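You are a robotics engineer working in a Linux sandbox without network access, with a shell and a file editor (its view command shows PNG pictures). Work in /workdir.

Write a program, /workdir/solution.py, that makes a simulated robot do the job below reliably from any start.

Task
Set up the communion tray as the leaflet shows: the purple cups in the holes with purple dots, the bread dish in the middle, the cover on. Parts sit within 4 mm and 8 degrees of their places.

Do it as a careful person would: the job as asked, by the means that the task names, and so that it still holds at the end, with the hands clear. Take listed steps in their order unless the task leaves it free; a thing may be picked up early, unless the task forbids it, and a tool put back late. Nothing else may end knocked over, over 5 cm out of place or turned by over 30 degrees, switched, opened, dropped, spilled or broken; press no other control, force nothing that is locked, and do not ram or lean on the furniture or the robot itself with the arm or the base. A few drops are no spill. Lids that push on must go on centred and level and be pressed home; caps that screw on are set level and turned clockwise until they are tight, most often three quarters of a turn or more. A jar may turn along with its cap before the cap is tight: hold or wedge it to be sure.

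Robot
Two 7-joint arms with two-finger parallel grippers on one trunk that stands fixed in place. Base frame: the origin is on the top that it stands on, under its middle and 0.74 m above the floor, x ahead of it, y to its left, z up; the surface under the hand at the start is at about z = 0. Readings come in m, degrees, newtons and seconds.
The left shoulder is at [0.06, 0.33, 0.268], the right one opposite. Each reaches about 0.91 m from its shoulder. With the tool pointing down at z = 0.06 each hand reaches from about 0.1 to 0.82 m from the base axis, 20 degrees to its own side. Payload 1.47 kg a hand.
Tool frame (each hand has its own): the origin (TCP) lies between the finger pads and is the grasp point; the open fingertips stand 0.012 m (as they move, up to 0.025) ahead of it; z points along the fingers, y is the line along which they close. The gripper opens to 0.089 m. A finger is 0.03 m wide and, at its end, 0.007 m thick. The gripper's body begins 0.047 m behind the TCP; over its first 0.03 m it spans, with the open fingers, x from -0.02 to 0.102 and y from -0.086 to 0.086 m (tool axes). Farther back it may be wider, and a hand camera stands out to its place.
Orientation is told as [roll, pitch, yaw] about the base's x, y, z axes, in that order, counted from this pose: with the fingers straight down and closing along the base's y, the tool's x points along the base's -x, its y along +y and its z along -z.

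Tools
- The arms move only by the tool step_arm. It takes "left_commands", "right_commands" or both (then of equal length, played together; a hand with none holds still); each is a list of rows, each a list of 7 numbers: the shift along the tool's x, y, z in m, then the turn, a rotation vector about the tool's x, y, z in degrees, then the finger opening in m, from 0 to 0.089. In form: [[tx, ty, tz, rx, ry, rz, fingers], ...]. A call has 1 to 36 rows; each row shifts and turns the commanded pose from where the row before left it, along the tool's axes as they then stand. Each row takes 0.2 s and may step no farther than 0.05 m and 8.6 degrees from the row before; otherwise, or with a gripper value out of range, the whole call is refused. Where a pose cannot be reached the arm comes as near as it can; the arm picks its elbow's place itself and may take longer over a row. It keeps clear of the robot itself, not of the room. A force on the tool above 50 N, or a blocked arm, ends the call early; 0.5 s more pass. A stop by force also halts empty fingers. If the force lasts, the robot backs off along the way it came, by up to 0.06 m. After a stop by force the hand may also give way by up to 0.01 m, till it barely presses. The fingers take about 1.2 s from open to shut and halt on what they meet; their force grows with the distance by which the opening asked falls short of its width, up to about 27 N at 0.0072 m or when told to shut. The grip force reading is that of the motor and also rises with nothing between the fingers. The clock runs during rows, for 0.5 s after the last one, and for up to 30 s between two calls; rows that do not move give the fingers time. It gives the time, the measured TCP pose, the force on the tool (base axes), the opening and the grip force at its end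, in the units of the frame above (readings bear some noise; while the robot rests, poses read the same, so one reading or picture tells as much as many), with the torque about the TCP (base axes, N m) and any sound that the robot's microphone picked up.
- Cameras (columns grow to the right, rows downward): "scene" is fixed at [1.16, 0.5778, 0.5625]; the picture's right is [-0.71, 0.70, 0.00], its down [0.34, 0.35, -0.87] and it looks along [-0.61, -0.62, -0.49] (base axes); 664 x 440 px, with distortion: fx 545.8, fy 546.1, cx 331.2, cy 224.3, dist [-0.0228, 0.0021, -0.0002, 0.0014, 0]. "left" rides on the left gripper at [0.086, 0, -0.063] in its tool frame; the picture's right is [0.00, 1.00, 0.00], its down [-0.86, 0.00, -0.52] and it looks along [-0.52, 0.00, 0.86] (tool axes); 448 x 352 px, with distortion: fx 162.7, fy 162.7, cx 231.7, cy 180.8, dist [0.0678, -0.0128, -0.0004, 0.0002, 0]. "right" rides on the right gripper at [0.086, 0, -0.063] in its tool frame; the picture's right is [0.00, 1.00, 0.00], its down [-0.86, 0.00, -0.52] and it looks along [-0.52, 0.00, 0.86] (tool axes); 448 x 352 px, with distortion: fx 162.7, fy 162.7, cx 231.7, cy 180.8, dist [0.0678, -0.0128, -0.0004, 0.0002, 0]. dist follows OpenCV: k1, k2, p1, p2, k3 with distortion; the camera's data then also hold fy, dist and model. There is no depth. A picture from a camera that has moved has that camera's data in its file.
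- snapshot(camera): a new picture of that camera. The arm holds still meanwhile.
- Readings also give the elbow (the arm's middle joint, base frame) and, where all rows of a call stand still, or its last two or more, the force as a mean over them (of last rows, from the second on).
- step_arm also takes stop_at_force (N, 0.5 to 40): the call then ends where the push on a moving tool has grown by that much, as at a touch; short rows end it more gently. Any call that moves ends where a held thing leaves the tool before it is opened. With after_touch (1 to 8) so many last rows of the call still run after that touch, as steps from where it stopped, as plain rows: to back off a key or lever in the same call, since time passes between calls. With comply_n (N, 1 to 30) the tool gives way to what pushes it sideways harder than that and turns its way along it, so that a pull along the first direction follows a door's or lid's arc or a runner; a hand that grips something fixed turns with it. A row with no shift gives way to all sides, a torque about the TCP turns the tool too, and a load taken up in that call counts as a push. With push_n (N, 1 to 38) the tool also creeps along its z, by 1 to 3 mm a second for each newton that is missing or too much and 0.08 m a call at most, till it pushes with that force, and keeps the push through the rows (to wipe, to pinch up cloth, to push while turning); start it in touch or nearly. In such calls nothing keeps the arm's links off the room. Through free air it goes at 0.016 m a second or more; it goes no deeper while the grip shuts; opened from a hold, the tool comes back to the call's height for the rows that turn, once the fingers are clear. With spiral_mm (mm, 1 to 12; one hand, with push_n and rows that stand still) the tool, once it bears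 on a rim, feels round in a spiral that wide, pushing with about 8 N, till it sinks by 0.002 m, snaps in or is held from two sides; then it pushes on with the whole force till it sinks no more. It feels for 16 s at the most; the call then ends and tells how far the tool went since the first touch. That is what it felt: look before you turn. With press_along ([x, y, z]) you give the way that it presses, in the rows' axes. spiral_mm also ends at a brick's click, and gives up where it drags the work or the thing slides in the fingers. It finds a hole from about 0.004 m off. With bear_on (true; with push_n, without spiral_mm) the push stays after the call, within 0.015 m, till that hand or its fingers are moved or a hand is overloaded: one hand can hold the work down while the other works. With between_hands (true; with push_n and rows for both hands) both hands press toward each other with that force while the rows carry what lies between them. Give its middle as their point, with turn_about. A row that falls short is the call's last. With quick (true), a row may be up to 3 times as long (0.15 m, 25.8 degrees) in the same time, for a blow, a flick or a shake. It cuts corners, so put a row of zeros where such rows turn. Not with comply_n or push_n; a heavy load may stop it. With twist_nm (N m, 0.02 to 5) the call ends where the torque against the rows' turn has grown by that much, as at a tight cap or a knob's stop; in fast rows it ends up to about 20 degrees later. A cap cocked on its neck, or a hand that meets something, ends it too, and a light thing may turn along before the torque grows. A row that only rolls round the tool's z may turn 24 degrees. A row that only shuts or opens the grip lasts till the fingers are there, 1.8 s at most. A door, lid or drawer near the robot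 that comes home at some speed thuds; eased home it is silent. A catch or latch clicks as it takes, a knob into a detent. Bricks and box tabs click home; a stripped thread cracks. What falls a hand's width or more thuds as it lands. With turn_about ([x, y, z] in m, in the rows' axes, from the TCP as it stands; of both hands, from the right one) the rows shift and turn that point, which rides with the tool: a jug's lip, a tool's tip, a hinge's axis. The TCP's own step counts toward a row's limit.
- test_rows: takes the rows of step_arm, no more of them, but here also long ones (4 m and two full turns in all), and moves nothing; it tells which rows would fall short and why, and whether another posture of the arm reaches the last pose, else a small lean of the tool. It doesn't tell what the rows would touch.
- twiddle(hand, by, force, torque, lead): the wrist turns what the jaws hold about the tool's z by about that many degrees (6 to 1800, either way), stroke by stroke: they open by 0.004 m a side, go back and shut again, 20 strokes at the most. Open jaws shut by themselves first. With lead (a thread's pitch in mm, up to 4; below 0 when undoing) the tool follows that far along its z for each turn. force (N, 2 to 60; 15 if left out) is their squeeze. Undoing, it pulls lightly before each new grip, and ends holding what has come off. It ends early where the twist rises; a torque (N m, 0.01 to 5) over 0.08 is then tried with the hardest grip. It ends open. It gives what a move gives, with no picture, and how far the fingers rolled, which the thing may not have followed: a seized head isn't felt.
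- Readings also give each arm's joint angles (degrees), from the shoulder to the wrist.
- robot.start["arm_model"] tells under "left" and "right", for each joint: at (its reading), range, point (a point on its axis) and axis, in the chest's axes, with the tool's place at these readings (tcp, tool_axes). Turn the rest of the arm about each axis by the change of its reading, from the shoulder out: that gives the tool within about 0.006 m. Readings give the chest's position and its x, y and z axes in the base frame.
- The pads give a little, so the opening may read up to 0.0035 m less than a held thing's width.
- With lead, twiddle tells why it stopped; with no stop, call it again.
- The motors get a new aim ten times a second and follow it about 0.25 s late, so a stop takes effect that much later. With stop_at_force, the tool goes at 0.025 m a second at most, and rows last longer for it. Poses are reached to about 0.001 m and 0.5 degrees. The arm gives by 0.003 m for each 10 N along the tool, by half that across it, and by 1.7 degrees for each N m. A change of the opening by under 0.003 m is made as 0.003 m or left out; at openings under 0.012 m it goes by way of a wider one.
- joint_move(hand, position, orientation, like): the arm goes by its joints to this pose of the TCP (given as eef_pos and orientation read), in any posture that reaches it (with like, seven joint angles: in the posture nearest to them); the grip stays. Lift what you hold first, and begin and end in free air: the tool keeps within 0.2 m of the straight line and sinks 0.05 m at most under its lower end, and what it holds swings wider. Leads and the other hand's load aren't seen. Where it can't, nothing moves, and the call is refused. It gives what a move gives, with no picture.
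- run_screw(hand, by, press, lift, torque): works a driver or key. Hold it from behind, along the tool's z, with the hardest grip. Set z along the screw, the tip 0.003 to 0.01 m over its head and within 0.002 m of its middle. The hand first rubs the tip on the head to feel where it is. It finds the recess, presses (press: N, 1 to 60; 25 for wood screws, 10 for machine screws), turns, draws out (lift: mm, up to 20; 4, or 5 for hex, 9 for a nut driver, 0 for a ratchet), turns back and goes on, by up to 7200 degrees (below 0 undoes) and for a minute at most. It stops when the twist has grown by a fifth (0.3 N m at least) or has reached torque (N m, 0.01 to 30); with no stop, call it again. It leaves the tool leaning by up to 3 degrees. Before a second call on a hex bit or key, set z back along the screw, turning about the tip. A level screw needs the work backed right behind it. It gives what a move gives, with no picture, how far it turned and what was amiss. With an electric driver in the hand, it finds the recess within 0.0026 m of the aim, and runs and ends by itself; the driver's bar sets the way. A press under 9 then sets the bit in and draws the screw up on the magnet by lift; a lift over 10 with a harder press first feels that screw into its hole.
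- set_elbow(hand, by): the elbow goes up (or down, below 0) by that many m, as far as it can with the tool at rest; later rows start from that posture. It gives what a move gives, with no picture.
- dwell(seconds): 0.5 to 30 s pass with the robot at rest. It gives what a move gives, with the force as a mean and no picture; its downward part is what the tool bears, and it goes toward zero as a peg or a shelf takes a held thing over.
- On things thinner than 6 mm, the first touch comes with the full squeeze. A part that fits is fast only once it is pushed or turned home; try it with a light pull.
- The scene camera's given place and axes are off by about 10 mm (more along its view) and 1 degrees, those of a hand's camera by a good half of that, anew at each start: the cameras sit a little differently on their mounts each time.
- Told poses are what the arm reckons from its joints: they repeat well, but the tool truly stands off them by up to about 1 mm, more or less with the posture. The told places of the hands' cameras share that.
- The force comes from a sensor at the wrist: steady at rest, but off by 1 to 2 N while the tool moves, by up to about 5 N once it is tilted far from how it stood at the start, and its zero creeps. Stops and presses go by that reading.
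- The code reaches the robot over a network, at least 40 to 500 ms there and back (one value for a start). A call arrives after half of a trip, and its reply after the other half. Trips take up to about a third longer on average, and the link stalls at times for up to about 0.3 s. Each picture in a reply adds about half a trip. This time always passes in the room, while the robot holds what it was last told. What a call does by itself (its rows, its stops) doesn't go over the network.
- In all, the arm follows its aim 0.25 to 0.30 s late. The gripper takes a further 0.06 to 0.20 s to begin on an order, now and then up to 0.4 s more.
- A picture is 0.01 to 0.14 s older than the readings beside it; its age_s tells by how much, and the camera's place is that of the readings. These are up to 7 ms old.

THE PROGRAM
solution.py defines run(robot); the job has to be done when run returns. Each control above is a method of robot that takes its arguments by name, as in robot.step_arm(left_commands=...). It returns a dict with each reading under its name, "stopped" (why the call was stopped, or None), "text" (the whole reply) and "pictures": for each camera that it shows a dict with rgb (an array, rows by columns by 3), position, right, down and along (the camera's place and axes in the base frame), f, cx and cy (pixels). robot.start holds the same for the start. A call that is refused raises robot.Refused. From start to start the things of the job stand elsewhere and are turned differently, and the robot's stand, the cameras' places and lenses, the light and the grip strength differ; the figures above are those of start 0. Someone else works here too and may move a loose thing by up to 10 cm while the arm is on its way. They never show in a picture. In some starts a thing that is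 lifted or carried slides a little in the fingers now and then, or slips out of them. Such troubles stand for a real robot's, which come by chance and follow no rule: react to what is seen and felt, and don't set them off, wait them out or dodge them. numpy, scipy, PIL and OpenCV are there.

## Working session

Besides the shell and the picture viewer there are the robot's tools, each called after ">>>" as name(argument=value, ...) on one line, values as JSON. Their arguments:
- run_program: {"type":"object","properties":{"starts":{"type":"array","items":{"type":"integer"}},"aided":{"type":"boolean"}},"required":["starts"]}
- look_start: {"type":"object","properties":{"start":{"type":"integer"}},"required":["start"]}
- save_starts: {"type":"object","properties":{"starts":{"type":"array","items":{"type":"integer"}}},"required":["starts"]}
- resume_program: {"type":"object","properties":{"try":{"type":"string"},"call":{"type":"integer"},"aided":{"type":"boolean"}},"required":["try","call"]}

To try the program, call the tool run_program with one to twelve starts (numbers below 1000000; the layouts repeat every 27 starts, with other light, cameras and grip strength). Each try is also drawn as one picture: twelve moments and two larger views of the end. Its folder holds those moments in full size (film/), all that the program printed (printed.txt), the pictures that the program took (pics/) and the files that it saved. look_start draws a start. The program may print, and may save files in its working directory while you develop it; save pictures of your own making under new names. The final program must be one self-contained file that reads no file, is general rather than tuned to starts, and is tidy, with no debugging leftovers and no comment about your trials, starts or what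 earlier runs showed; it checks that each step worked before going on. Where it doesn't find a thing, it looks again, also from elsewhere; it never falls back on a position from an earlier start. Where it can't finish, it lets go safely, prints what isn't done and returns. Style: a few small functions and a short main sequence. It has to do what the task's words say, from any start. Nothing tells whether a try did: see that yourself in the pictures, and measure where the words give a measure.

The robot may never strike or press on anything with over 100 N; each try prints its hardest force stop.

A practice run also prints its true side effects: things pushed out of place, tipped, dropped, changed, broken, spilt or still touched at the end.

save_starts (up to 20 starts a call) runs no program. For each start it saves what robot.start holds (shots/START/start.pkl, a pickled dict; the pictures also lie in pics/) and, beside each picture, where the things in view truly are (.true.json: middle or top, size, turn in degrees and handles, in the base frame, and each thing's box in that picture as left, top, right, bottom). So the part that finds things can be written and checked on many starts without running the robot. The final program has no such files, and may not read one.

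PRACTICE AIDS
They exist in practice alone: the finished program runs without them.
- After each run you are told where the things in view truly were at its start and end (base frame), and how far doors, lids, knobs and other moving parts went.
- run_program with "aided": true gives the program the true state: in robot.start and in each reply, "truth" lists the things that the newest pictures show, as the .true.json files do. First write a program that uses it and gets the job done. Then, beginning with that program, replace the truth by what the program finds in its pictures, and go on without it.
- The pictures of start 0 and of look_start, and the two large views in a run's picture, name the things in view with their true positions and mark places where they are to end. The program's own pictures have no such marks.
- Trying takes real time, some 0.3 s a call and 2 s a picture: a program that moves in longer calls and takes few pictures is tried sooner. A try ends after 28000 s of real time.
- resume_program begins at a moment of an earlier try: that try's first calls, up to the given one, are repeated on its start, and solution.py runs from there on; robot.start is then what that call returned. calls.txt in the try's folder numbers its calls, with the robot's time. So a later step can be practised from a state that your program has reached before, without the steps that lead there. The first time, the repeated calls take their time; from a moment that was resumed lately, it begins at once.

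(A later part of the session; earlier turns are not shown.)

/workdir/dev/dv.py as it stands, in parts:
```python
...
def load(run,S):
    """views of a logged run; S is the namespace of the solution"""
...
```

```bash
cd /workdir; cat > dev/st.py <<'E'
import pickle,glob,sys,numpy as np
np.set_printoptions(precision=3,suppress=True)
for f in sorted(glob.glob(f'/workdir/runs/{sys.argv[1]}_start*/log.pkl')):
    L=pickle.load(open(f,'rb')); line=f.split('/')[-2]
    for h in('left','right'):
        J=[(out[h+'_elbow'][0],out[h+'_joint angles'][1],i,np.round(out[h+'_eef_pos'],2)) for i,(n,k,out) in enumerate(L) if n=='step_arm' and h+'_commands' in k]
        if J: a=min(J,key=lambda j:j[0]); b=max(J,key=lambda j:j[1]); line+=f' | {h} ex {a[0]:.3f} j2 {a[1]} #{a[2]} {a[3]} max j2 {b[1]}'
    print(line)
E
python3 dev/st.py 013; python3 dev/st.py 018
```

```text
013_start1 | left ex -0.024 j2 -28.1 #536 [0.38 0.32 0.18] max j2 43.8 | right ex -0.047 j2 -35.7 #15 [ 0.38 -0.28  0.14] max j2 44.7
013_start2 | left ex 0.006 j2 -23.4 #138 [0.4  0.3  0.18] max j2 49.1 | right ex -0.075 j2 -38.6 #15 [ 0.37 -0.29  0.15] max j2 61.1
013_start3 | left ex 0.001 j2 -21.9 #139 [0.4  0.3  0.18] max j2 71.5 | right ex -0.067 j2 -38.0 #15 [ 0.38 -0.33  0.14] max j2 46.2
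013_start5 | left ex -0.025 j2 -28.1 #276 [0.38 0.32 0.18] max j2 45.8 | right ex -0.068 j2 -38.7 #15 [ 0.38 -0.33  0.14] max j2 54.7
013_start6 | right ex 0.299 j2 68.8 #1 [ 0.45 -0.59  0.26] max j2 68.8
013_start7 | left ex -0.027 j2 -27.6 #317 [0.38 0.32 0.18] max j2 50.3 | right ex -0.089 j2 -40.6 #15 [ 0.37 -0.36  0.14] max j2 45.5
013_start8 | left ex -0.033 j2 -28.3 #685 [0.37 0.3  0.18] max j2 43.3 | right ex -0.062 j2 -35.0 #15 [ 0.38 -0.28  0.14] max j2 42.9
013_start9 | left ex -0.027 j2 -27.1 #495 [0.38 0.32 0.18] max j2 46.2 | right ex -0.096 j2 -44.7 #15 [ 0.36 -0.34  0.14] max j2 42.0
018_start1 | left ex -0.010 j2 -24.0 #631 [0.4  0.35 0.2 ] max j2 44.3 | right ex -0.085 j2 -43.4 #18 [ 0.37 -0.34  0.15] max j2 45.0
018_start10 | left ex -0.023 j2 -26.6 #372 [0.38 0.32 0.18] max j2 68.0 | right ex -0.105 j2 -47.1 #18 [ 0.36 -0.35  0.15] max j2 46.3
018_start11 | left ex -0.000 j2 -21.8 #149 [0.4  0.3  0.18] max j2 42.9 | right ex -0.104 j2 -49.1 #18 [ 0.35 -0.31  0.14] max j2 43.2
018_start12 | left ex 0.004 j2 -21.5 #150 [0.4  0.3  0.18] max j2 43.9 | right ex -0.137 j2 -56.6 #18 [ 0.33 -0.33  0.14] max j2 35.9
018_start14 | left ex -0.035 j2 -29.4 #571 [0.37 0.3  0.18] max j2 59.7 | right ex -0.134 j2 -52.7 #19 [ 0.33 -0.41  0.15] max j2 45.5
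018_start15 | left ex -0.037 j2 -30.3 #569 [0.37 0.3  0.18] max j2 49.9 | right ex -0.131 j2 -52.2 #37 [ 0.32 -0.43  0.14] max j2 45.0
018_start16 | left ex -0.026 j2 -27.7 #309 [0.38 0.32 0.18] max j2 49.9 | right ex -0.098 j2 -45.4 #18 [ 0.36 -0.34  0.14] max j2 45.2
018_start5 | left ex 0.063 j2 -9.1 #2 [0.47 0.46 0.26] max j2 -9.1 | right ex -0.044 j2 -31.4 #22 [ 0.39 -0.39  0.17] max j2 -8.5
018_start6 | left ex 0.001 j2 -22.1 #147 [0.4  0.3  0.18] max j2 42.6 | right ex -0.127 j2 -49.1 #18 [ 0.35 -0.31  0.15] max j2 40.5
018_start8 | left ex -0.024 j2 -26.6 #377 [0.38 0.32 0.18] max j2 43.3 | right ex -0.088 j2 -40.4 #18 [ 0.37 -0.34  0.15] max j2 41.5
```

```bash
cd /workdir/dev; wc -l s*.py log.py; cat s1_geo.py s2_vis.py
```

```text
  218 s1_geo.py
  232 s2_vis.py
  203 s3_arm.py
  411 s4_job.py
   11 sheet.py
    8 st.py
   91 log.py
 1174 total
"""Sets up the communion tray: insert, purple cups, white cups, bread dish, cover.

Things are found by matching their outlines to the edges in the pictures of the hands' cameras.
Lengths are in metres and angles in degrees.
"""
import itertools
from dataclasses import dataclass, replace

import cv2
import numpy as np
from scipy import ndimage
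from scipy.spatial.transform import Rotation

UP = np.array([0.0, 0.0, 1.0])
FLAT = np.array([1.0, 1.0, 0.0])
LEVEL = np.eye(3)
DOWN_TOOL = np.diag([-1.0, 1.0, -1.0])


# ---------------------------------------------------------------- geometry

def length(v):
    return np.linalg.norm(v, axis=-1)


def apart(a, b):
    return length((a - b) * FLAT)


def unit(v):
    return v / np.maximum(length(v), 1e-12)[..., None]


def heading(degrees):
    a = np.radians(degrees)
    return np.stack([np.cos(a), np.sin(a), 0 * a], -1)


def bearing(v):
    return np.degrees(np.arctan2(v[1], v[0]))


def spin(turn):
    return Rotation.from_rotvec(turn, degrees=True).as_matrix()


def swing(axis):
    """Rotation vector of the shortest turn that takes the vertical to this axis."""
    across = np.cross(UP, axis)
    return unit(across + [1e-9, 0, 0]) * np.degrees(np.arctan2(length(across), axis[2]))


def tool_axes(yaw, lean=(0, 0, 0)):
    return spin(lean) @ spin(UP * yaw) @ DOWN_TOOL


def at_height(point, z):
    return np.array([point[0], point[1], z])


# ---------------------------------------------------------------- the parts

def circle(radius, height, count, centre=(0, 0)):
    """Points and tangents of a level circle, as an array of count by 2 by 3."""
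    angles = np.arange(count) * 360 / count
    return np.stack([at_height(centre, height) + radius * heading(angles), heading(angles + 90)], 1)


def segment(start, end, count):
    points = np.linspace(start, end, count + 2)[1:-1]
    return np.stack([points, 0 * points + unit(np.subtract(end, start))], 1)


def seen_through(mouth, eye, ring):
    """The part of a ring inside a vessel that shows through its mouth."""
    points = ring[:, 0]
    crossing = points - (eye - points) * points[:, 2:] / (eye[2] - points[:, 2:])
    return ring[(length(crossing) < mouth) & (eye[2] > 0)]


def cone_outline(foot, rim, height, eye):
    limit = rim + (rim - foot) / height * eye[2]
    rings = (circle(rim, 0, 40), eye[2] > 0), (circle(foot, -height, 24), eye[2] < -height)
    lines = [ring[(unit(ring[:, 0] * FLAT) @ eye > limit) | end_on] for ring, end_on in rings]
    if length(eye * FLAT) > abs(limit):
        for half in np.array([1, -1]) * np.degrees(np.arccos(limit / length(eye * FLAT))):
            out = heading(bearing(eye) + half)
            lines.append(segment(foot * out - height * UP, rim * out, 12))
    return lines


def cup_outline(eye):
    return cone_outline(0.0105, 0.0155, 0.038, eye)


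def dish_outline(eye):
    return cone_outline(0.0217, 0.0267, 0.032, eye) + [seen_through(0.026, eye, circle(0.0215, -0.03, 32))]


def tray_outline(eye):
    return [circle(0.097, 0, 100), circle(0.0938, 0, 50)]


def empty_tray_outline(eye):
    return tray_outline(eye) + [seen_through(0.093, eye, circle(0.088, depth, 50)) for depth in (-0.01, -0.025)]


def insert_outline(eye, filled=()):
    holes = [circle(0.015, 0.021, 24, HOLES[hole]) if hole in filled else
             circle(0.018, 0, 28, HOLES[hole]) if hole in PURPLE_HOLES else
             circle(0.0138, 0, 20, HOLES[hole]) for hole in range(12)]
    return [circle(0.0925, 0, 72)] + holes + [circle(0.0069, 0, 12, 0.6 * HOLES[hole]) for hole in PURPLE_HOLES]


def cover_outline(eye):
    skirt, foot = circle(0.1022, -0.0845, 120), circle(0.1022, -0.094, 120)
    outside = unit(skirt[:, 0] * FLAT) @ eye - 0.1022
    return [foot[outside > 0], skirt[(outside <= 0) & (-outside < eye[2] + 0.0845)]] + cross_outline(eye)


def cross_outline(eye):
    lines = []
    for x, y in itertools.product((1, -1), (0.0046, -0.0046)):
        lines += [segment([0.005 * x, y, -0.004], [0.018 * x, y, -0.004], 7),
                  segment([0, y, 0.01], [0.0046 * x, y, 0.01], 2),
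                  segment([0.018 * x, 0, -0.004], [0.018 * x, y, -0.004], 2)]
    return lines


def leeway(shift, height, tilt, yaw=0):
    """Likely errors of a pose: the shifts along and the turns about x, y and z."""
    return shift, shift, height, tilt, tilt, yaw


@dataclass(frozen=True)
class Kind:
    """A kind of part. Its frame has z along its axis and the origin where the fingers pinch it."""
    name: str
    outline: object     # the lines that an eye at a given place sees
    slack: tuple        # how far its pose may be off from a first guess
    foot: float         # depth of the foot under the origin
    discs: tuple        # (height, radius) of discs that enclose it
    width: float = 0    # gap of the fingers that hold it
    hold: float = 0     # height of the TCP over the origin when it is held
    seat: float = 0     # height of the origin over the table when it sits in its place
    entry: float = 0    # how deep it goes into its place

    @property
    def radius(self):
        return max(radius for _, radius in self.discs)


HOLES = np.vstack([0.07 * heading(30.0 * np.arange(12)), 0 * UP])
MIDDLE = 12
PURPLE_HOLES = [0, 3, 6, 9]
WHITE_HOLES = [hole for hole in range(12) if hole not in PURPLE_HOLES]
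MAT = 0.006

TRAY = Kind("tray", tray_outline, leeway(0.004, 0.0003, 0), 0.028, ((0, 0.098),))
EMPTY_TRAY = replace(TRAY, outline=empty_tray_outline)
INSERT = Kind("insert", insert_outline, leeway(0.01, 0.01, 2, 5), 0.003,
              ((0, 0.093), (0.016, 0.028)), 0.054, 0.023, 0.021, 0.01)
CUP = Kind("cup", cup_outline, leeway(0.004, 0.003, 1.5, 10), 0.038,
           ((0, 0.016), (-0.016, 0.014), (-0.032, 0.012)), 0.03, 0.011, 0.042, 0.017)
DISH = Kind("bread dish", dish_outline, leeway(0.004, 0.004, 25), 0.032,
            ((0, 0.028), (-0.032, 0.024)), 0.054, 0.008, 0.053, 0.016)
COVER = Kind("cover", cover_outline, leeway(0.004, 0.002, 2, 10), 0.094,
             ((0.01, 0.019), (-0.038, 0.07), (-0.052, 0.09), (-0.066, 0.103)), 0.0095, 0, 0.115, 0.007)


@dataclass(eq=False)
class Part:
    kind: Kind
    pos: np.ndarray
    axes: np.ndarray
    colour: str = None

    def moved(self, shift, turn=(0, 0, 0)):
        return replace(self, pos=self.pos + shift, axes=spin(turn) @ self.axes)

    def rocked(self, shift):
        """The part tipped about its foot, so that its origin shifts that far."""
        return self.moved(shift, swing(shift + self.kind.foot * UP))

    def drawn_as(self, outline):
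        return replace(self, kind=replace(self.kind, outline=outline))

    def point(self, local):
        return self.pos + local @ self.axes.T

    def lines(self, eye):
        return np.vstack(self.kind.outline((eye - self.pos) @ self.axes))

    @property
    def axis(self):
        return self.axes[:, 2]

    @property
    def tilt(self):
        return length(swing(self.axis))

    @property
    def middle(self):
        return self.pos - self.axis * self.kind.foot / 2

    @property
    def discs(self):
        """Rows of x, y, top and radius of upright cylinders that enclose the part."""
        lift = np.sin(np.radians(self.tilt))
        return [[*(self.point(height * UP) + lift * radius * UP), radius] for height, radius in self.kind.discs]


def resting(kind, ground, yaw=0, colour=None):
    return Part(kind, UP * (ground + kind.foot), spin(UP * yaw), colour)


def lying_cup(ground, yaw):
    return Part(CUP, UP * (ground + 0.0145), spin(85 * heading(yaw + 90)))


# ---------------------------------------------------------------- pictures

def told_axes(picture):
    return np.column_stack([picture["right"], picture["down"], picture["along"]])


def sample(image, uv):
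    flat = np.clip(uv, -9, 9999).reshape(-1, 2).astype(np.float32)
    padded = np.zeros((len(flat) // 512 * 512 + 512, 2), np.float32)
    padded[:len(flat)] = flat
    out = cv2.remap(image, padded.reshape(-1, 512, 2), None, cv2.INTER_LINEAR, borderMode=cv2.BORDER_REPLICATE)
    return out.reshape(len(padded), -1)[:len(flat)].reshape(*uv.shape[:-1], *image.shape[2:])


def edge_directions(tone):
    """Per pixel the doubled angle of the gradient as a vector, of length near 1 on a clear edge."""
    gx, gy = (cv2.Sobel(tone, cv2.CV_32F, dx, 1 - dx, scale=0.125) for dx in (1, 0))
    xx, yy, xy = ((a * b).sum(2) for a, b in ((gx, gx), (gy, gy), (gx, gy)))
    return np.dstack([xx - yy, 2 * xy]) / (xx + yy + 0.035 ** 2)[..., None]


def doubled(normal):
    x, y = normal[..., 0], normal[..., 1]
    return np.stack([x * x - y * y, 2 * x * y], -1)


class View:
    """One picture of a hand's camera. The mount is the camera's offset from the TCP and its twist."""

    def __init__(self, arm, picture):
        self.arm, self.picture = arm, picture
        self.tcp, self.tool, self.gap, self.told = arm.pos, arm.axes, arm.gap, told_axes(picture)
        rgb = picture["rgb"].astype(np.float32)
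        self.tone = cv2.GaussianBlur(np.log(rgb + 30), (0, 0), 0.7)
        self.grain = edge_directions(self.tone)
        soft = np.log(cv2.GaussianBlur(rgb, (0, 0), 1.0) + 8)
        self.hue = np.dstack([soft[..., 0] - soft[..., 1], soft[..., 2] - soft[..., 1]])
        self.place(arm.mount)

    def place(self, mount):
        self.eye, self.axes = self.tcp + self.told @ mount[:3], self.told @ spin(mount[3:])

    def project(self, points):
        local = (points - self.eye) @ self.axes
        depth = np.maximum(local[..., 2], 1e-3)
        x, y = local[..., 0] / depth, local[..., 1] / depth
        p = self.picture
        k1, k2, p1, p2 = p["dist"][:4]
        r2 = np.minimum(x * x + y * y, 4)
        gain = 1 + k1 * r2 + k2 * r2 * r2
        return np.stack([p["f"] * (x * gain + 2 * p1 * x * y + p2 * (r2 + 2 * x * x)) + p["cx"],
                         p["fy"] * (y * gain + 2 * p2 * x * y + p1 * (r2 + 2 * y * y)) + p["cy"]], -1)

    def shows(self, points, uv):
        """Which points lie in the picture and not behind the fingers."""
        rows, columns = self.tone.shape[:2]
        inside = (uv[..., 0] > 3) & (uv[..., 0] < columns - 4) & (uv[..., 1] > 3) & (uv[..., 1] < rows - 60)
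        eye, ray = (self.eye - self.tcp) @ self.tool, (points - self.eye) @ self.tool
        share = np.minimum((eye[0] - 0.015) / np.maximum(-ray[..., 0], 1e-6), 1)
        crossing = eye + share[..., None] * ray
        beside = np.abs(crossing[..., 1]) > self.gap / 2 * np.where(ray[..., 2] < 0.11, 1, 0.6) - 0.001
        return inside & ~((share < 1) & (crossing[..., 2] < 0.028) & beside)

    def trace(self, part, lines):
        """Pixels, normals and weights of a part's outline; the weight is zero where it is out of sight."""
        points, tangents = part.point(lines[:, 0]), lines[:, 1] @ part.axes.T
        uv = self.project(points)
        along = unit(self.project(points + 1e-4 * tangents) - uv)
        foreshortening = length(np.cross(tangents, unit(points - self.eye)))
        return uv, along[:, ::-1] * [1, -1], foreshortening * self.shows(points, uv)

    def edges(self, part, reach):
        """Pairs the part's outline with the strongest edge within reach pixels across it."""
        lines = part.lines(self.eye)
        uv, normal, weight = self.trace(part, lines)
        steps = np.arange(-reach - 0.5, reach + 0.6, 0.25)
        profile = sample(self.tone, uv[:, None] + steps[:, None] * normal[:, None])
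        rise, steps = length(profile[:, 4:] - profile[:, :-4]), steps[2:-2]
        rise = ndimage.gaussian_filter1d(rise, 1.5, axis=1)
        peaks = rise * (rise == ndimage.maximum_filter1d(rise, 3, axis=1))
        peaks[:, [0, -1]] = 0
        best = (np.minimum(peaks, 0.25) * np.exp(-(steps / reach) ** 2)).argmax(1)
        weight = weight * np.clip(peaks[np.arange(len(uv)), best] / 0.05 - 0.4, 0, 1)
        return lines[:, 0], uv + steps[best, None] * normal, normal, weight


def support(views, part):
    """How well the pictures bear out the part's outline: near 0 for not at all, 1 at the best."""
    total, count = 0, 4
    for view in views:
        uv, normal, weight = view.trace(part, part.lines(view.eye))
        total += weight @ (sample(view.grain, uv) * doubled(normal)).sum(1)
        count += weight.sum()
    return total / count


def fit(views, part, slack, reaches=(4, 3, 2, 2, 1.5), frame=LEVEL, mount_slack=(0,) * 6):
    """Moves the part onto the edges in the pictures. The slack is the likely shift and turn in the frame's axes."""
    scale = np.r_[slack, mount_slack]
    free, arm = np.diag(scale)[scale > 0], views[0].arm
    mount, state = arm.mount, np.zeros(len(free))

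    def posed(state):
        change = state @ free
        if any(mount_slack):
            arm.mount = mount + change[6:]
            for view in views:
                view.place(arm.mount)
        return part.moved(frame @ change[:3], frame @ change[3:6])

    def misses(state):
        now = posed(state)
        return np.concatenate([((view.project(now.point(points)) - uv) * normal).sum(1)
                               for view, (points, uv, normal, _) in zip(views, pairs)])

    for reach in reaches:
        now = posed(state)
        pairs = [view.edges(now, reach) for view in views]
        miss, trust = misses(state), np.concatenate([pair[3] for pair in pairs])
        slopes = np.column_stack([misses(state + step) - miss for step in 0.01 * np.eye(len(free))]) / 0.01
        step = 0 * state
        for softness in (reach, reach / 2, reach / 3):
            weighted = slopes.T * trust / (1 + ((miss + slopes @ step) / softness) ** 2)
            step = -np.linalg.solve(weighted @ slopes + np.eye(len(free)), weighted @ miss + state)
        state = state + step
    return posed(state)


def facing(views, part, count=4):
    """The views that show the part most nearly from above."""
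    showing = [view for view in views if view.shows(part.middle, view.project(part.middle))]
    return sorted(showing, key=lambda view: apart(view.eye, part.middle))[:count] or views[:1]


def colour_at(views, points):
    """The colour that prevails at these points, or None where it is mixed or another."""
    red, blue = np.vstack([sample(view.hue, view.project(points)) - view.arm.grey for view in views]).T
    if np.mean(np.minimum(red, blue) > 0.15) > 0.4:
        return "purple"
    if np.mean((red - blue > 0.5) & (red > 0)) > 0.4:
        return "gold"
    if np.mean((np.abs(red - blue + 0.05) < 0.17) & (np.abs(red + blue) < 0.18)) > 0.55:
        return "white"


def colour_of(views, part):
    """The colour of a lying part's wall, of the cover's cross, or of a standing part's inside."""
    if part.tilt > 45 or part.kind is COVER:
        rings = [circle(part.kind.width / 5, -depth, 8) for depth in (0.007, 0.018, 0.029)]
    else:
        rings = [circle(share * part.kind.width, 0, 12) for share in (0.13, 0.26, 0.38)]
    return colour_at(views, part.point(np.vstack(rings)[:, 0]))


def credit(views, part):
    """The support, lessened for a cover without its cross and for a cup in the colour of its surroundings."""
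    if part.kind is COVER:
        return (support(views, part) + support(views, part.drawn_as(cross_outline))) / 2
    around = part.point(-0.7 * part.kind.foot * UP) + circle(part.kind.radius + 0.012, 0, 24)[:, 0]
    return support(views, part) - 0.2 * (part.tilt > 45 and colour_at(views, around) == "white")


# ---------------------------------------------------------------- searching

CELL = 0.0015


class Map:
    """The pictures of one hand, laid over each other on level planes above the table."""

    def __init__(self, views):
        eyes = np.array([view.eye for view in views])
        low, high = np.maximum(eyes.min(0) - 0.22, [0.28, -0.7, 0]), np.minimum(eyes.max(0) + 0.22, [0.84, 0.7, 1])
        self.grid = np.dstack(np.mgrid[low[0]:high[0]:CELL, low[1]:high[1]:CELL, 0:1][..., 0])
        self.views, self.fields = views, {}

    def blend(self, height, picture_of):
        total, count, points = 0, 0.1, self.grid + height * UP
        for view in self.views:
            uv = view.project(points)
            weight = (view.shows(points, uv) * unit(view.eye - points)[..., 2] ** 4)[..., None]
            total, count = total + weight * picture_of(view, uv), count + weight
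        return (total / count).astype(np.float32)

    def match(self, guess):
        """How well the guess's outline, seen from above, suits the edges at each place."""
        lines = guess.lines(10 * UP)
        points, tangents = guess.point(lines[:, 0]), lines[:, 1] @ guess.axes.T
        height = round(np.median(points[:, 2]), 3)
        if height not in self.fields:
            self.fields[height] = self.blend(height, lambda view, uv: edge_directions(sample(view.tone, uv)))
        near = np.abs(points[:, 2] - height) < 0.017
        cells = np.round(points[near, :2] / CELL).astype(int)
        half = np.abs(cells).max() + 2
        stencil = np.zeros((2 * half + 1, 2 * half + 1, 2), np.float32)
        np.add.at(stencil, tuple((cells + half).T), doubled(tangents[near, :2] * [1, -1]))
        stencil = cv2.GaussianBlur(stencil, (0, 0), 0.8) / length(stencil).sum()
        return sum(cv2.filter2D(self.fields[height][..., i], -1, stencil[..., i], borderType=cv2.BORDER_CONSTANT)
                   for i in (0, 1))

    def spot(self, guesses, count):
        """The guesses, put at the places where they suit best."""
        scores = np.array([self.match(guess) for guess in guesses])
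        best = scores.max(0)
        peaks = np.argwhere((best == ndimage.maximum_filter(best, 9)) & (best > 0.1))
        peaks = sorted(map(tuple, peaks), key=lambda peak: -best[peak])[:count]
        return [guesses[scores[:, i, j].argmax()].moved(self.grid[i, j]) for i, j in peaks]

    def ranked(self, parts):
        """The parts fitted to the pictures, each with its support, the best first."""
        fitted = [fit(facing(self.views, part), part, part.kind.slack) for part in parts]
        return sorted(((credit(facing(self.views, part), part), part) for part in fitted), key=lambda pair: -pair[0])

    def polished(self, part):
        """The best fit, with its support, from poses close to that of the part."""
        shifts = [0 * UP, *heading(np.arange(0, 360, 60))]
        starts = [part.rocked(0.004 * shift) if part.kind in (COVER, DISH) else part.moved(0.003 * shift)
                  for shift in shifts]
        turns = range(0, 180, 20) if part.kind is COVER else [0]
        return self.ranked([start.moved(0, turn * start.axis) for start in starts for turn in turns])[0]

    def open_ground(self, tray):
        """Places on the bare table and on the mats, each with its distance from anything else."""
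        hue = cv2.GaussianBlur(self.blend(MAT / 2, lambda view, uv: sample(view.hue, uv)), (0, 0), 2)
        seen = self.blend(MAT / 2, lambda view, uv: 1.0)[..., 0] > 0.7
        hue -= np.median(hue[seen & (np.abs(apart(self.grid, tray.pos) - 0.12) < 0.01)], 0)
        for height, ground in ((0, length(hue) < 0.1), (MAT, hue[..., 0] < -0.25)):
            margins = ndimage.distance_transform_edt(np.pad(ground & seen, 1))[1:-1:7, 1:-1:7] * CELL
            wide = margins > 0.025
            yield from zip(self.grid[::7, ::7][wide] + height * UP, margins[wide])
```

```bash
cd /workdir/dev; cat s3_arm.py
```

```text
# ---------------------------------------------------------------- arms

CLEAR = 0.15        # at this height of the TCP an empty hand passes over everything
YAWS = np.arange(40, 286, 7.5)


class Mishap(Exception):
    """Something did not go as planned; the step is tried again after a new look."""


class Arm:
    def __init__(self, robot, readings, name):
        self.robot, self.readings, self.name = robot, readings, name
        self.side = 1 if name == "left" else -1
        self.shoulder = np.array([0.06, 0.33 * self.side, 0.268])
        self.opening, self.held, self.grey, self.calibrated = 0.089, None, np.zeros(2), False
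        picture = readings["pictures"][name]
        self.mount = self.told_mount = np.r_[(picture["position"] - self.pos) @ told_axes(picture), 0, 0, 0]

    @property
    def pos(self):
        return np.array(self.readings[self.name + "_eef_pos"])

    @property
    def axes(self):
        angles = self.readings[self.name + "_orientation"]
        return Rotation.from_euler("xyz", angles, degrees=True).as_matrix() @ DOWN_TOOL

    @property
    def gap(self):
        return self.readings[self.name + "_finger_gap"]

    @property
    def joints(self):
        return self.readings[self.name + "_joint angles"]

    @property
    def azimuth(self):
        return -self.side * bearing(self.pos - self.shoulder)

    def roll_for(self, yaw):
        """The angle of the last joint that gives the upright tool this yaw."""
        return self.azimuth + self.side * yaw - 180

    def reaches(self, tcp, axes):
        """Whether this pose is well within reach. The right upper arm must also stay above the leaflet."""
        way = (tcp - 0.247 * axes[:, 2] - self.shoulder) @ axes
        wrist = axes @ (way - 0.076 * unit(way * FLAT))
        bend = np.degrees(np.arccos(np.clip((length(wrist) ** 2 - 0.041) / (0.595 * length(wrist)), -1, 1)))
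        return length(wrist) < 0.63 and (self.side > 0 or length(swing(wrist)) - bend < 54)

    def wrapped(self, yaw):
        return self.side * ((self.side * yaw + 30) % 360 - 30)

    def yaw_and_lean(self, axes):
        lean = swing(-axes[:, 2])
        return self.wrapped(bearing(-spin(-lean) @ axes[:, 0])), lean

    def rows(self, pos, axes, stride):
        (yaw0, lean0), (yaw1, lean1) = self.yaw_and_lean(self.axes), self.yaw_and_lean(axes)
        yaw0 += 360 * self.side * round((self.joints[6] - self.roll_for(yaw0)) / 360)
        count = int(max(length(pos - self.pos) / stride, (abs(yaw1 - yaw0) + length(lean1 - lean0)) / 8)) + 1
        way = [tool_axes(yaw0 + share * (yaw1 - yaw0), lean0 + share * (lean1 - lean0))
               for share in np.linspace(0, 1, count + 1)]
        return [[*((pos - self.pos) @ before / count).tolist(),
                 *Rotation.from_matrix(before.T @ after).as_rotvec(degrees=True).tolist(), self.opening]
                for before, after in zip(way, way[1:])]

    def step(self, rows, **options):
        """Plays the rows and returns why they were stopped, if they were."""
        for first in range(0, len(rows), 36):
            self.readings.update(self.robot.step_arm(**{self.name + "_commands": rows[first:first + 36]}, **options))
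            if self.readings["stopped"]:
                break
        if self.held and self.gap < self.opening + 0.002:
            name, self.held = self.held.kind.name, None
            raise Mishap(f"the {name} is not between the fingers")
        return self.readings["stopped"]

    def move(self, pos, axes=None, exact=False):
        axes = self.axes if axes is None else axes
        for _ in range(3):
            if self.step(self.rows(pos, axes, 0.04)):
                raise Mishap(f"the {self.name} arm was stopped")
            if not exact or length(self.pos - pos) < 0.003:
                return
        raise Mishap(f"the {self.name} arm does not get to its place")

    def feel(self, pos, force=3):
        """Moves slowly and tells whether the hand met something on the way."""
        return bool(self.step(self.rows(pos, self.axes, 0.004), stop_at_force=force))

    def grip(self, opening):
        self.opening = float(opening)
        self.step([[0, 0, 0, 0, 0, 0, self.opening]] * 2)

    def rise(self, height):
        if self.pos[2] < height - 0.01:
            self.move(at_height(self.pos, height))

    def travel(self, pos, axes):
        """Rises to the height of this place, or to a clear height, and goes across to it."""
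        self.rise(min(pos[2], CLEAR + 0.05 * bool(self.held)))
        self.move(pos, axes)
        self.raise_elbow()

    def raise_elbow(self):
        """Brings an elbow that has drifted to one side back over the shoulder."""
        drifted = abs(self.joints[2]) > np.clip(55 - self.joints[1], 15, 50) or abs(self.joints[4]) > 70
        if drifted and not self.held and self.pos[2] > CLEAR - 0.01:
            try:
                self.readings.update(self.robot.joint_move(
                    hand=self.name, position=self.pos.tolist(), orientation=self.readings[self.name + "_orientation"],
                    like=[self.azimuth, 10, 0, 115, 0, 60, self.roll_for(self.yaw_and_lean(self.axes)[0])]))
            except self.robot.Refused:
                pass

    def park(self):
        place = np.array([0.47, 0.46 * self.side, 0.26])
        if length(self.pos - place) > 0.02:
            self.travel(place, tool_axes(180))

    def snap(self):
        return View(self, self.robot.snapshot(camera=self.name)["pictures"][self.name])

    def look(self, point, height=CLEAR, yaw=180, tilt=0, offset=(0.06, 0)):
        """Takes a picture with the point at this offset from the line of the fingers."""
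        axes = tool_axes(self.side * yaw) @ spin([0, tilt, 0])
        aside = point - axes[:, :2] @ offset
        self.travel(aside + axes[:, 2] * (height - aside[2]) / axes[2, 2], axes)
        return self.snap()

    def lookouts(self, near):
        """Points to look at on this arm's half of the table, beginning near the given one."""
        grid = [np.array([x, y * self.side, 0]) for x in (0.45, 0.57, 0.68) for y in (-0.08, 0.08, 0.25, 0.45)]
        return sorted((point for point in [near, *grid] if self.reaches(at_height(point, CLEAR), DOWN_TOOL)),
                      key=lambda point: apart(point, near))

    def note_grip(self, part):
        """Keeps the part's pose in the tool's frame."""
        self.held = replace(part, pos=(part.pos - self.pos) @ self.axes, axes=self.axes.T @ part.axes)

    def close_on(self, part):
        self.note_grip(part)
        self.held.pos[1] = 0
        self.grip(max(part.kind.width - 0.006, 0))
        if self.gap > part.kind.width + 0.005:
            raise Mishap(f"the {part.kind.name} sits askew between the fingers")

    def check_grip(self):
        """Takes a picture and measures in it how the part lies between the fingers."""
        view = self.snap()
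        self.note_grip(fit([view], self.in_hand(), (0.002, 0.0005, 0.003, 0.5, 5, 1), (5, 4, 3, 2, 2, 1.5), self.axes))
        return view

    def in_hand(self):
        return replace(self.held, pos=self.pos + self.axes @ self.held.pos, axes=self.axes @ self.held.axes)

    def pose_for(self, goal, yaw):
        """The TCP and tool axes that have the held part upright with its origin at the goal."""
        axes = tool_axes(yaw, -swing(tool_axes(yaw) @ self.held.axis))
        return goal - axes @ self.held.pos, axes

    def let_go(self, margin=0.013):
        width, self.held = self.held.kind.width, None
        self.grip(width + margin)

    def withdraw(self):
        self.rise(max(CLEAR, self.pos[2] + 0.06))


def hand_points(opening):
    """Points on the surface of the fingers, the gripper and the wrist, in the tool's frame."""
    fingers = [(x, side * (opening / 2 + out), z) for x in (-0.015, 0, 0.015) for side in (1, -1)
               for out, z in ((0, 0.023), (0.007, 0.023), (0.013, 0), (0.028, -0.022), (0.042, -0.045))]
    body = itertools.product(np.linspace(-0.02, 0.102, 5), np.linspace(-0.086, 0.086, 7), [-0.047])
    wrist = itertools.product([-0.065], (-0.04, 0, 0.04), np.arange(-0.09, -0.3, -0.03))
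    return np.array([*fingers, *body, *wrist])


def grasps(arm, part):
    """The tool's poses that can take the part. For a far part the hand leans toward the shoulder."""
    leans = np.outer(range(0, 31, 3), np.cross(unit((part.pos - arm.shoulder) * FLAT), UP))
    stretch = next((lean for lean in leans if arm.reaches(part.pos + 0.01 * UP, tool_axes(0, lean))), leans[-1])
    if part.tilt > 35:
        yaws = arm.wrapped(bearing(part.axis) + np.array([180, 0]))
        tcp = part.pos + 0.0125 * UP - 0.003 * part.axis * FLAT
        return [(tcp, tool_axes(yaw, stretch)) for yaw in yaws if YAWS[0] <= arm.side * yaw <= YAWS[-1]][:1]
    yaws = [yaw for yaw in arm.side * YAWS if abs(heading(yaw) @ stretch) < 6.5]
    if part.kind in (INSERT, COVER):
        yaws = arm.wrapped(bearing(part.axes[:, 0]) + np.arange(0, 360, 90 if part.kind is INSERT else 180))
    lean = stretch + swing(part.axis) * (part.tilt > 7)
    return [(part.point(part.kind.hold * UP), tool_axes(yaw, lean))
            for yaw in yaws if YAWS[0] <= arm.side * yaw <= YAWS[-1]]


def clearance(points, parts):
    """The least distance of the points from the parts, beside them or above them."""
    discs = np.array([disc for part in parts for disc in part.discs] + [[9, 9, 0, 0]])
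    offsets = points[:, None] - discs[:, :3]
    return np.maximum(length(offsets[..., :2]) - discs[:, 3], offsets[..., 2]).min()
```

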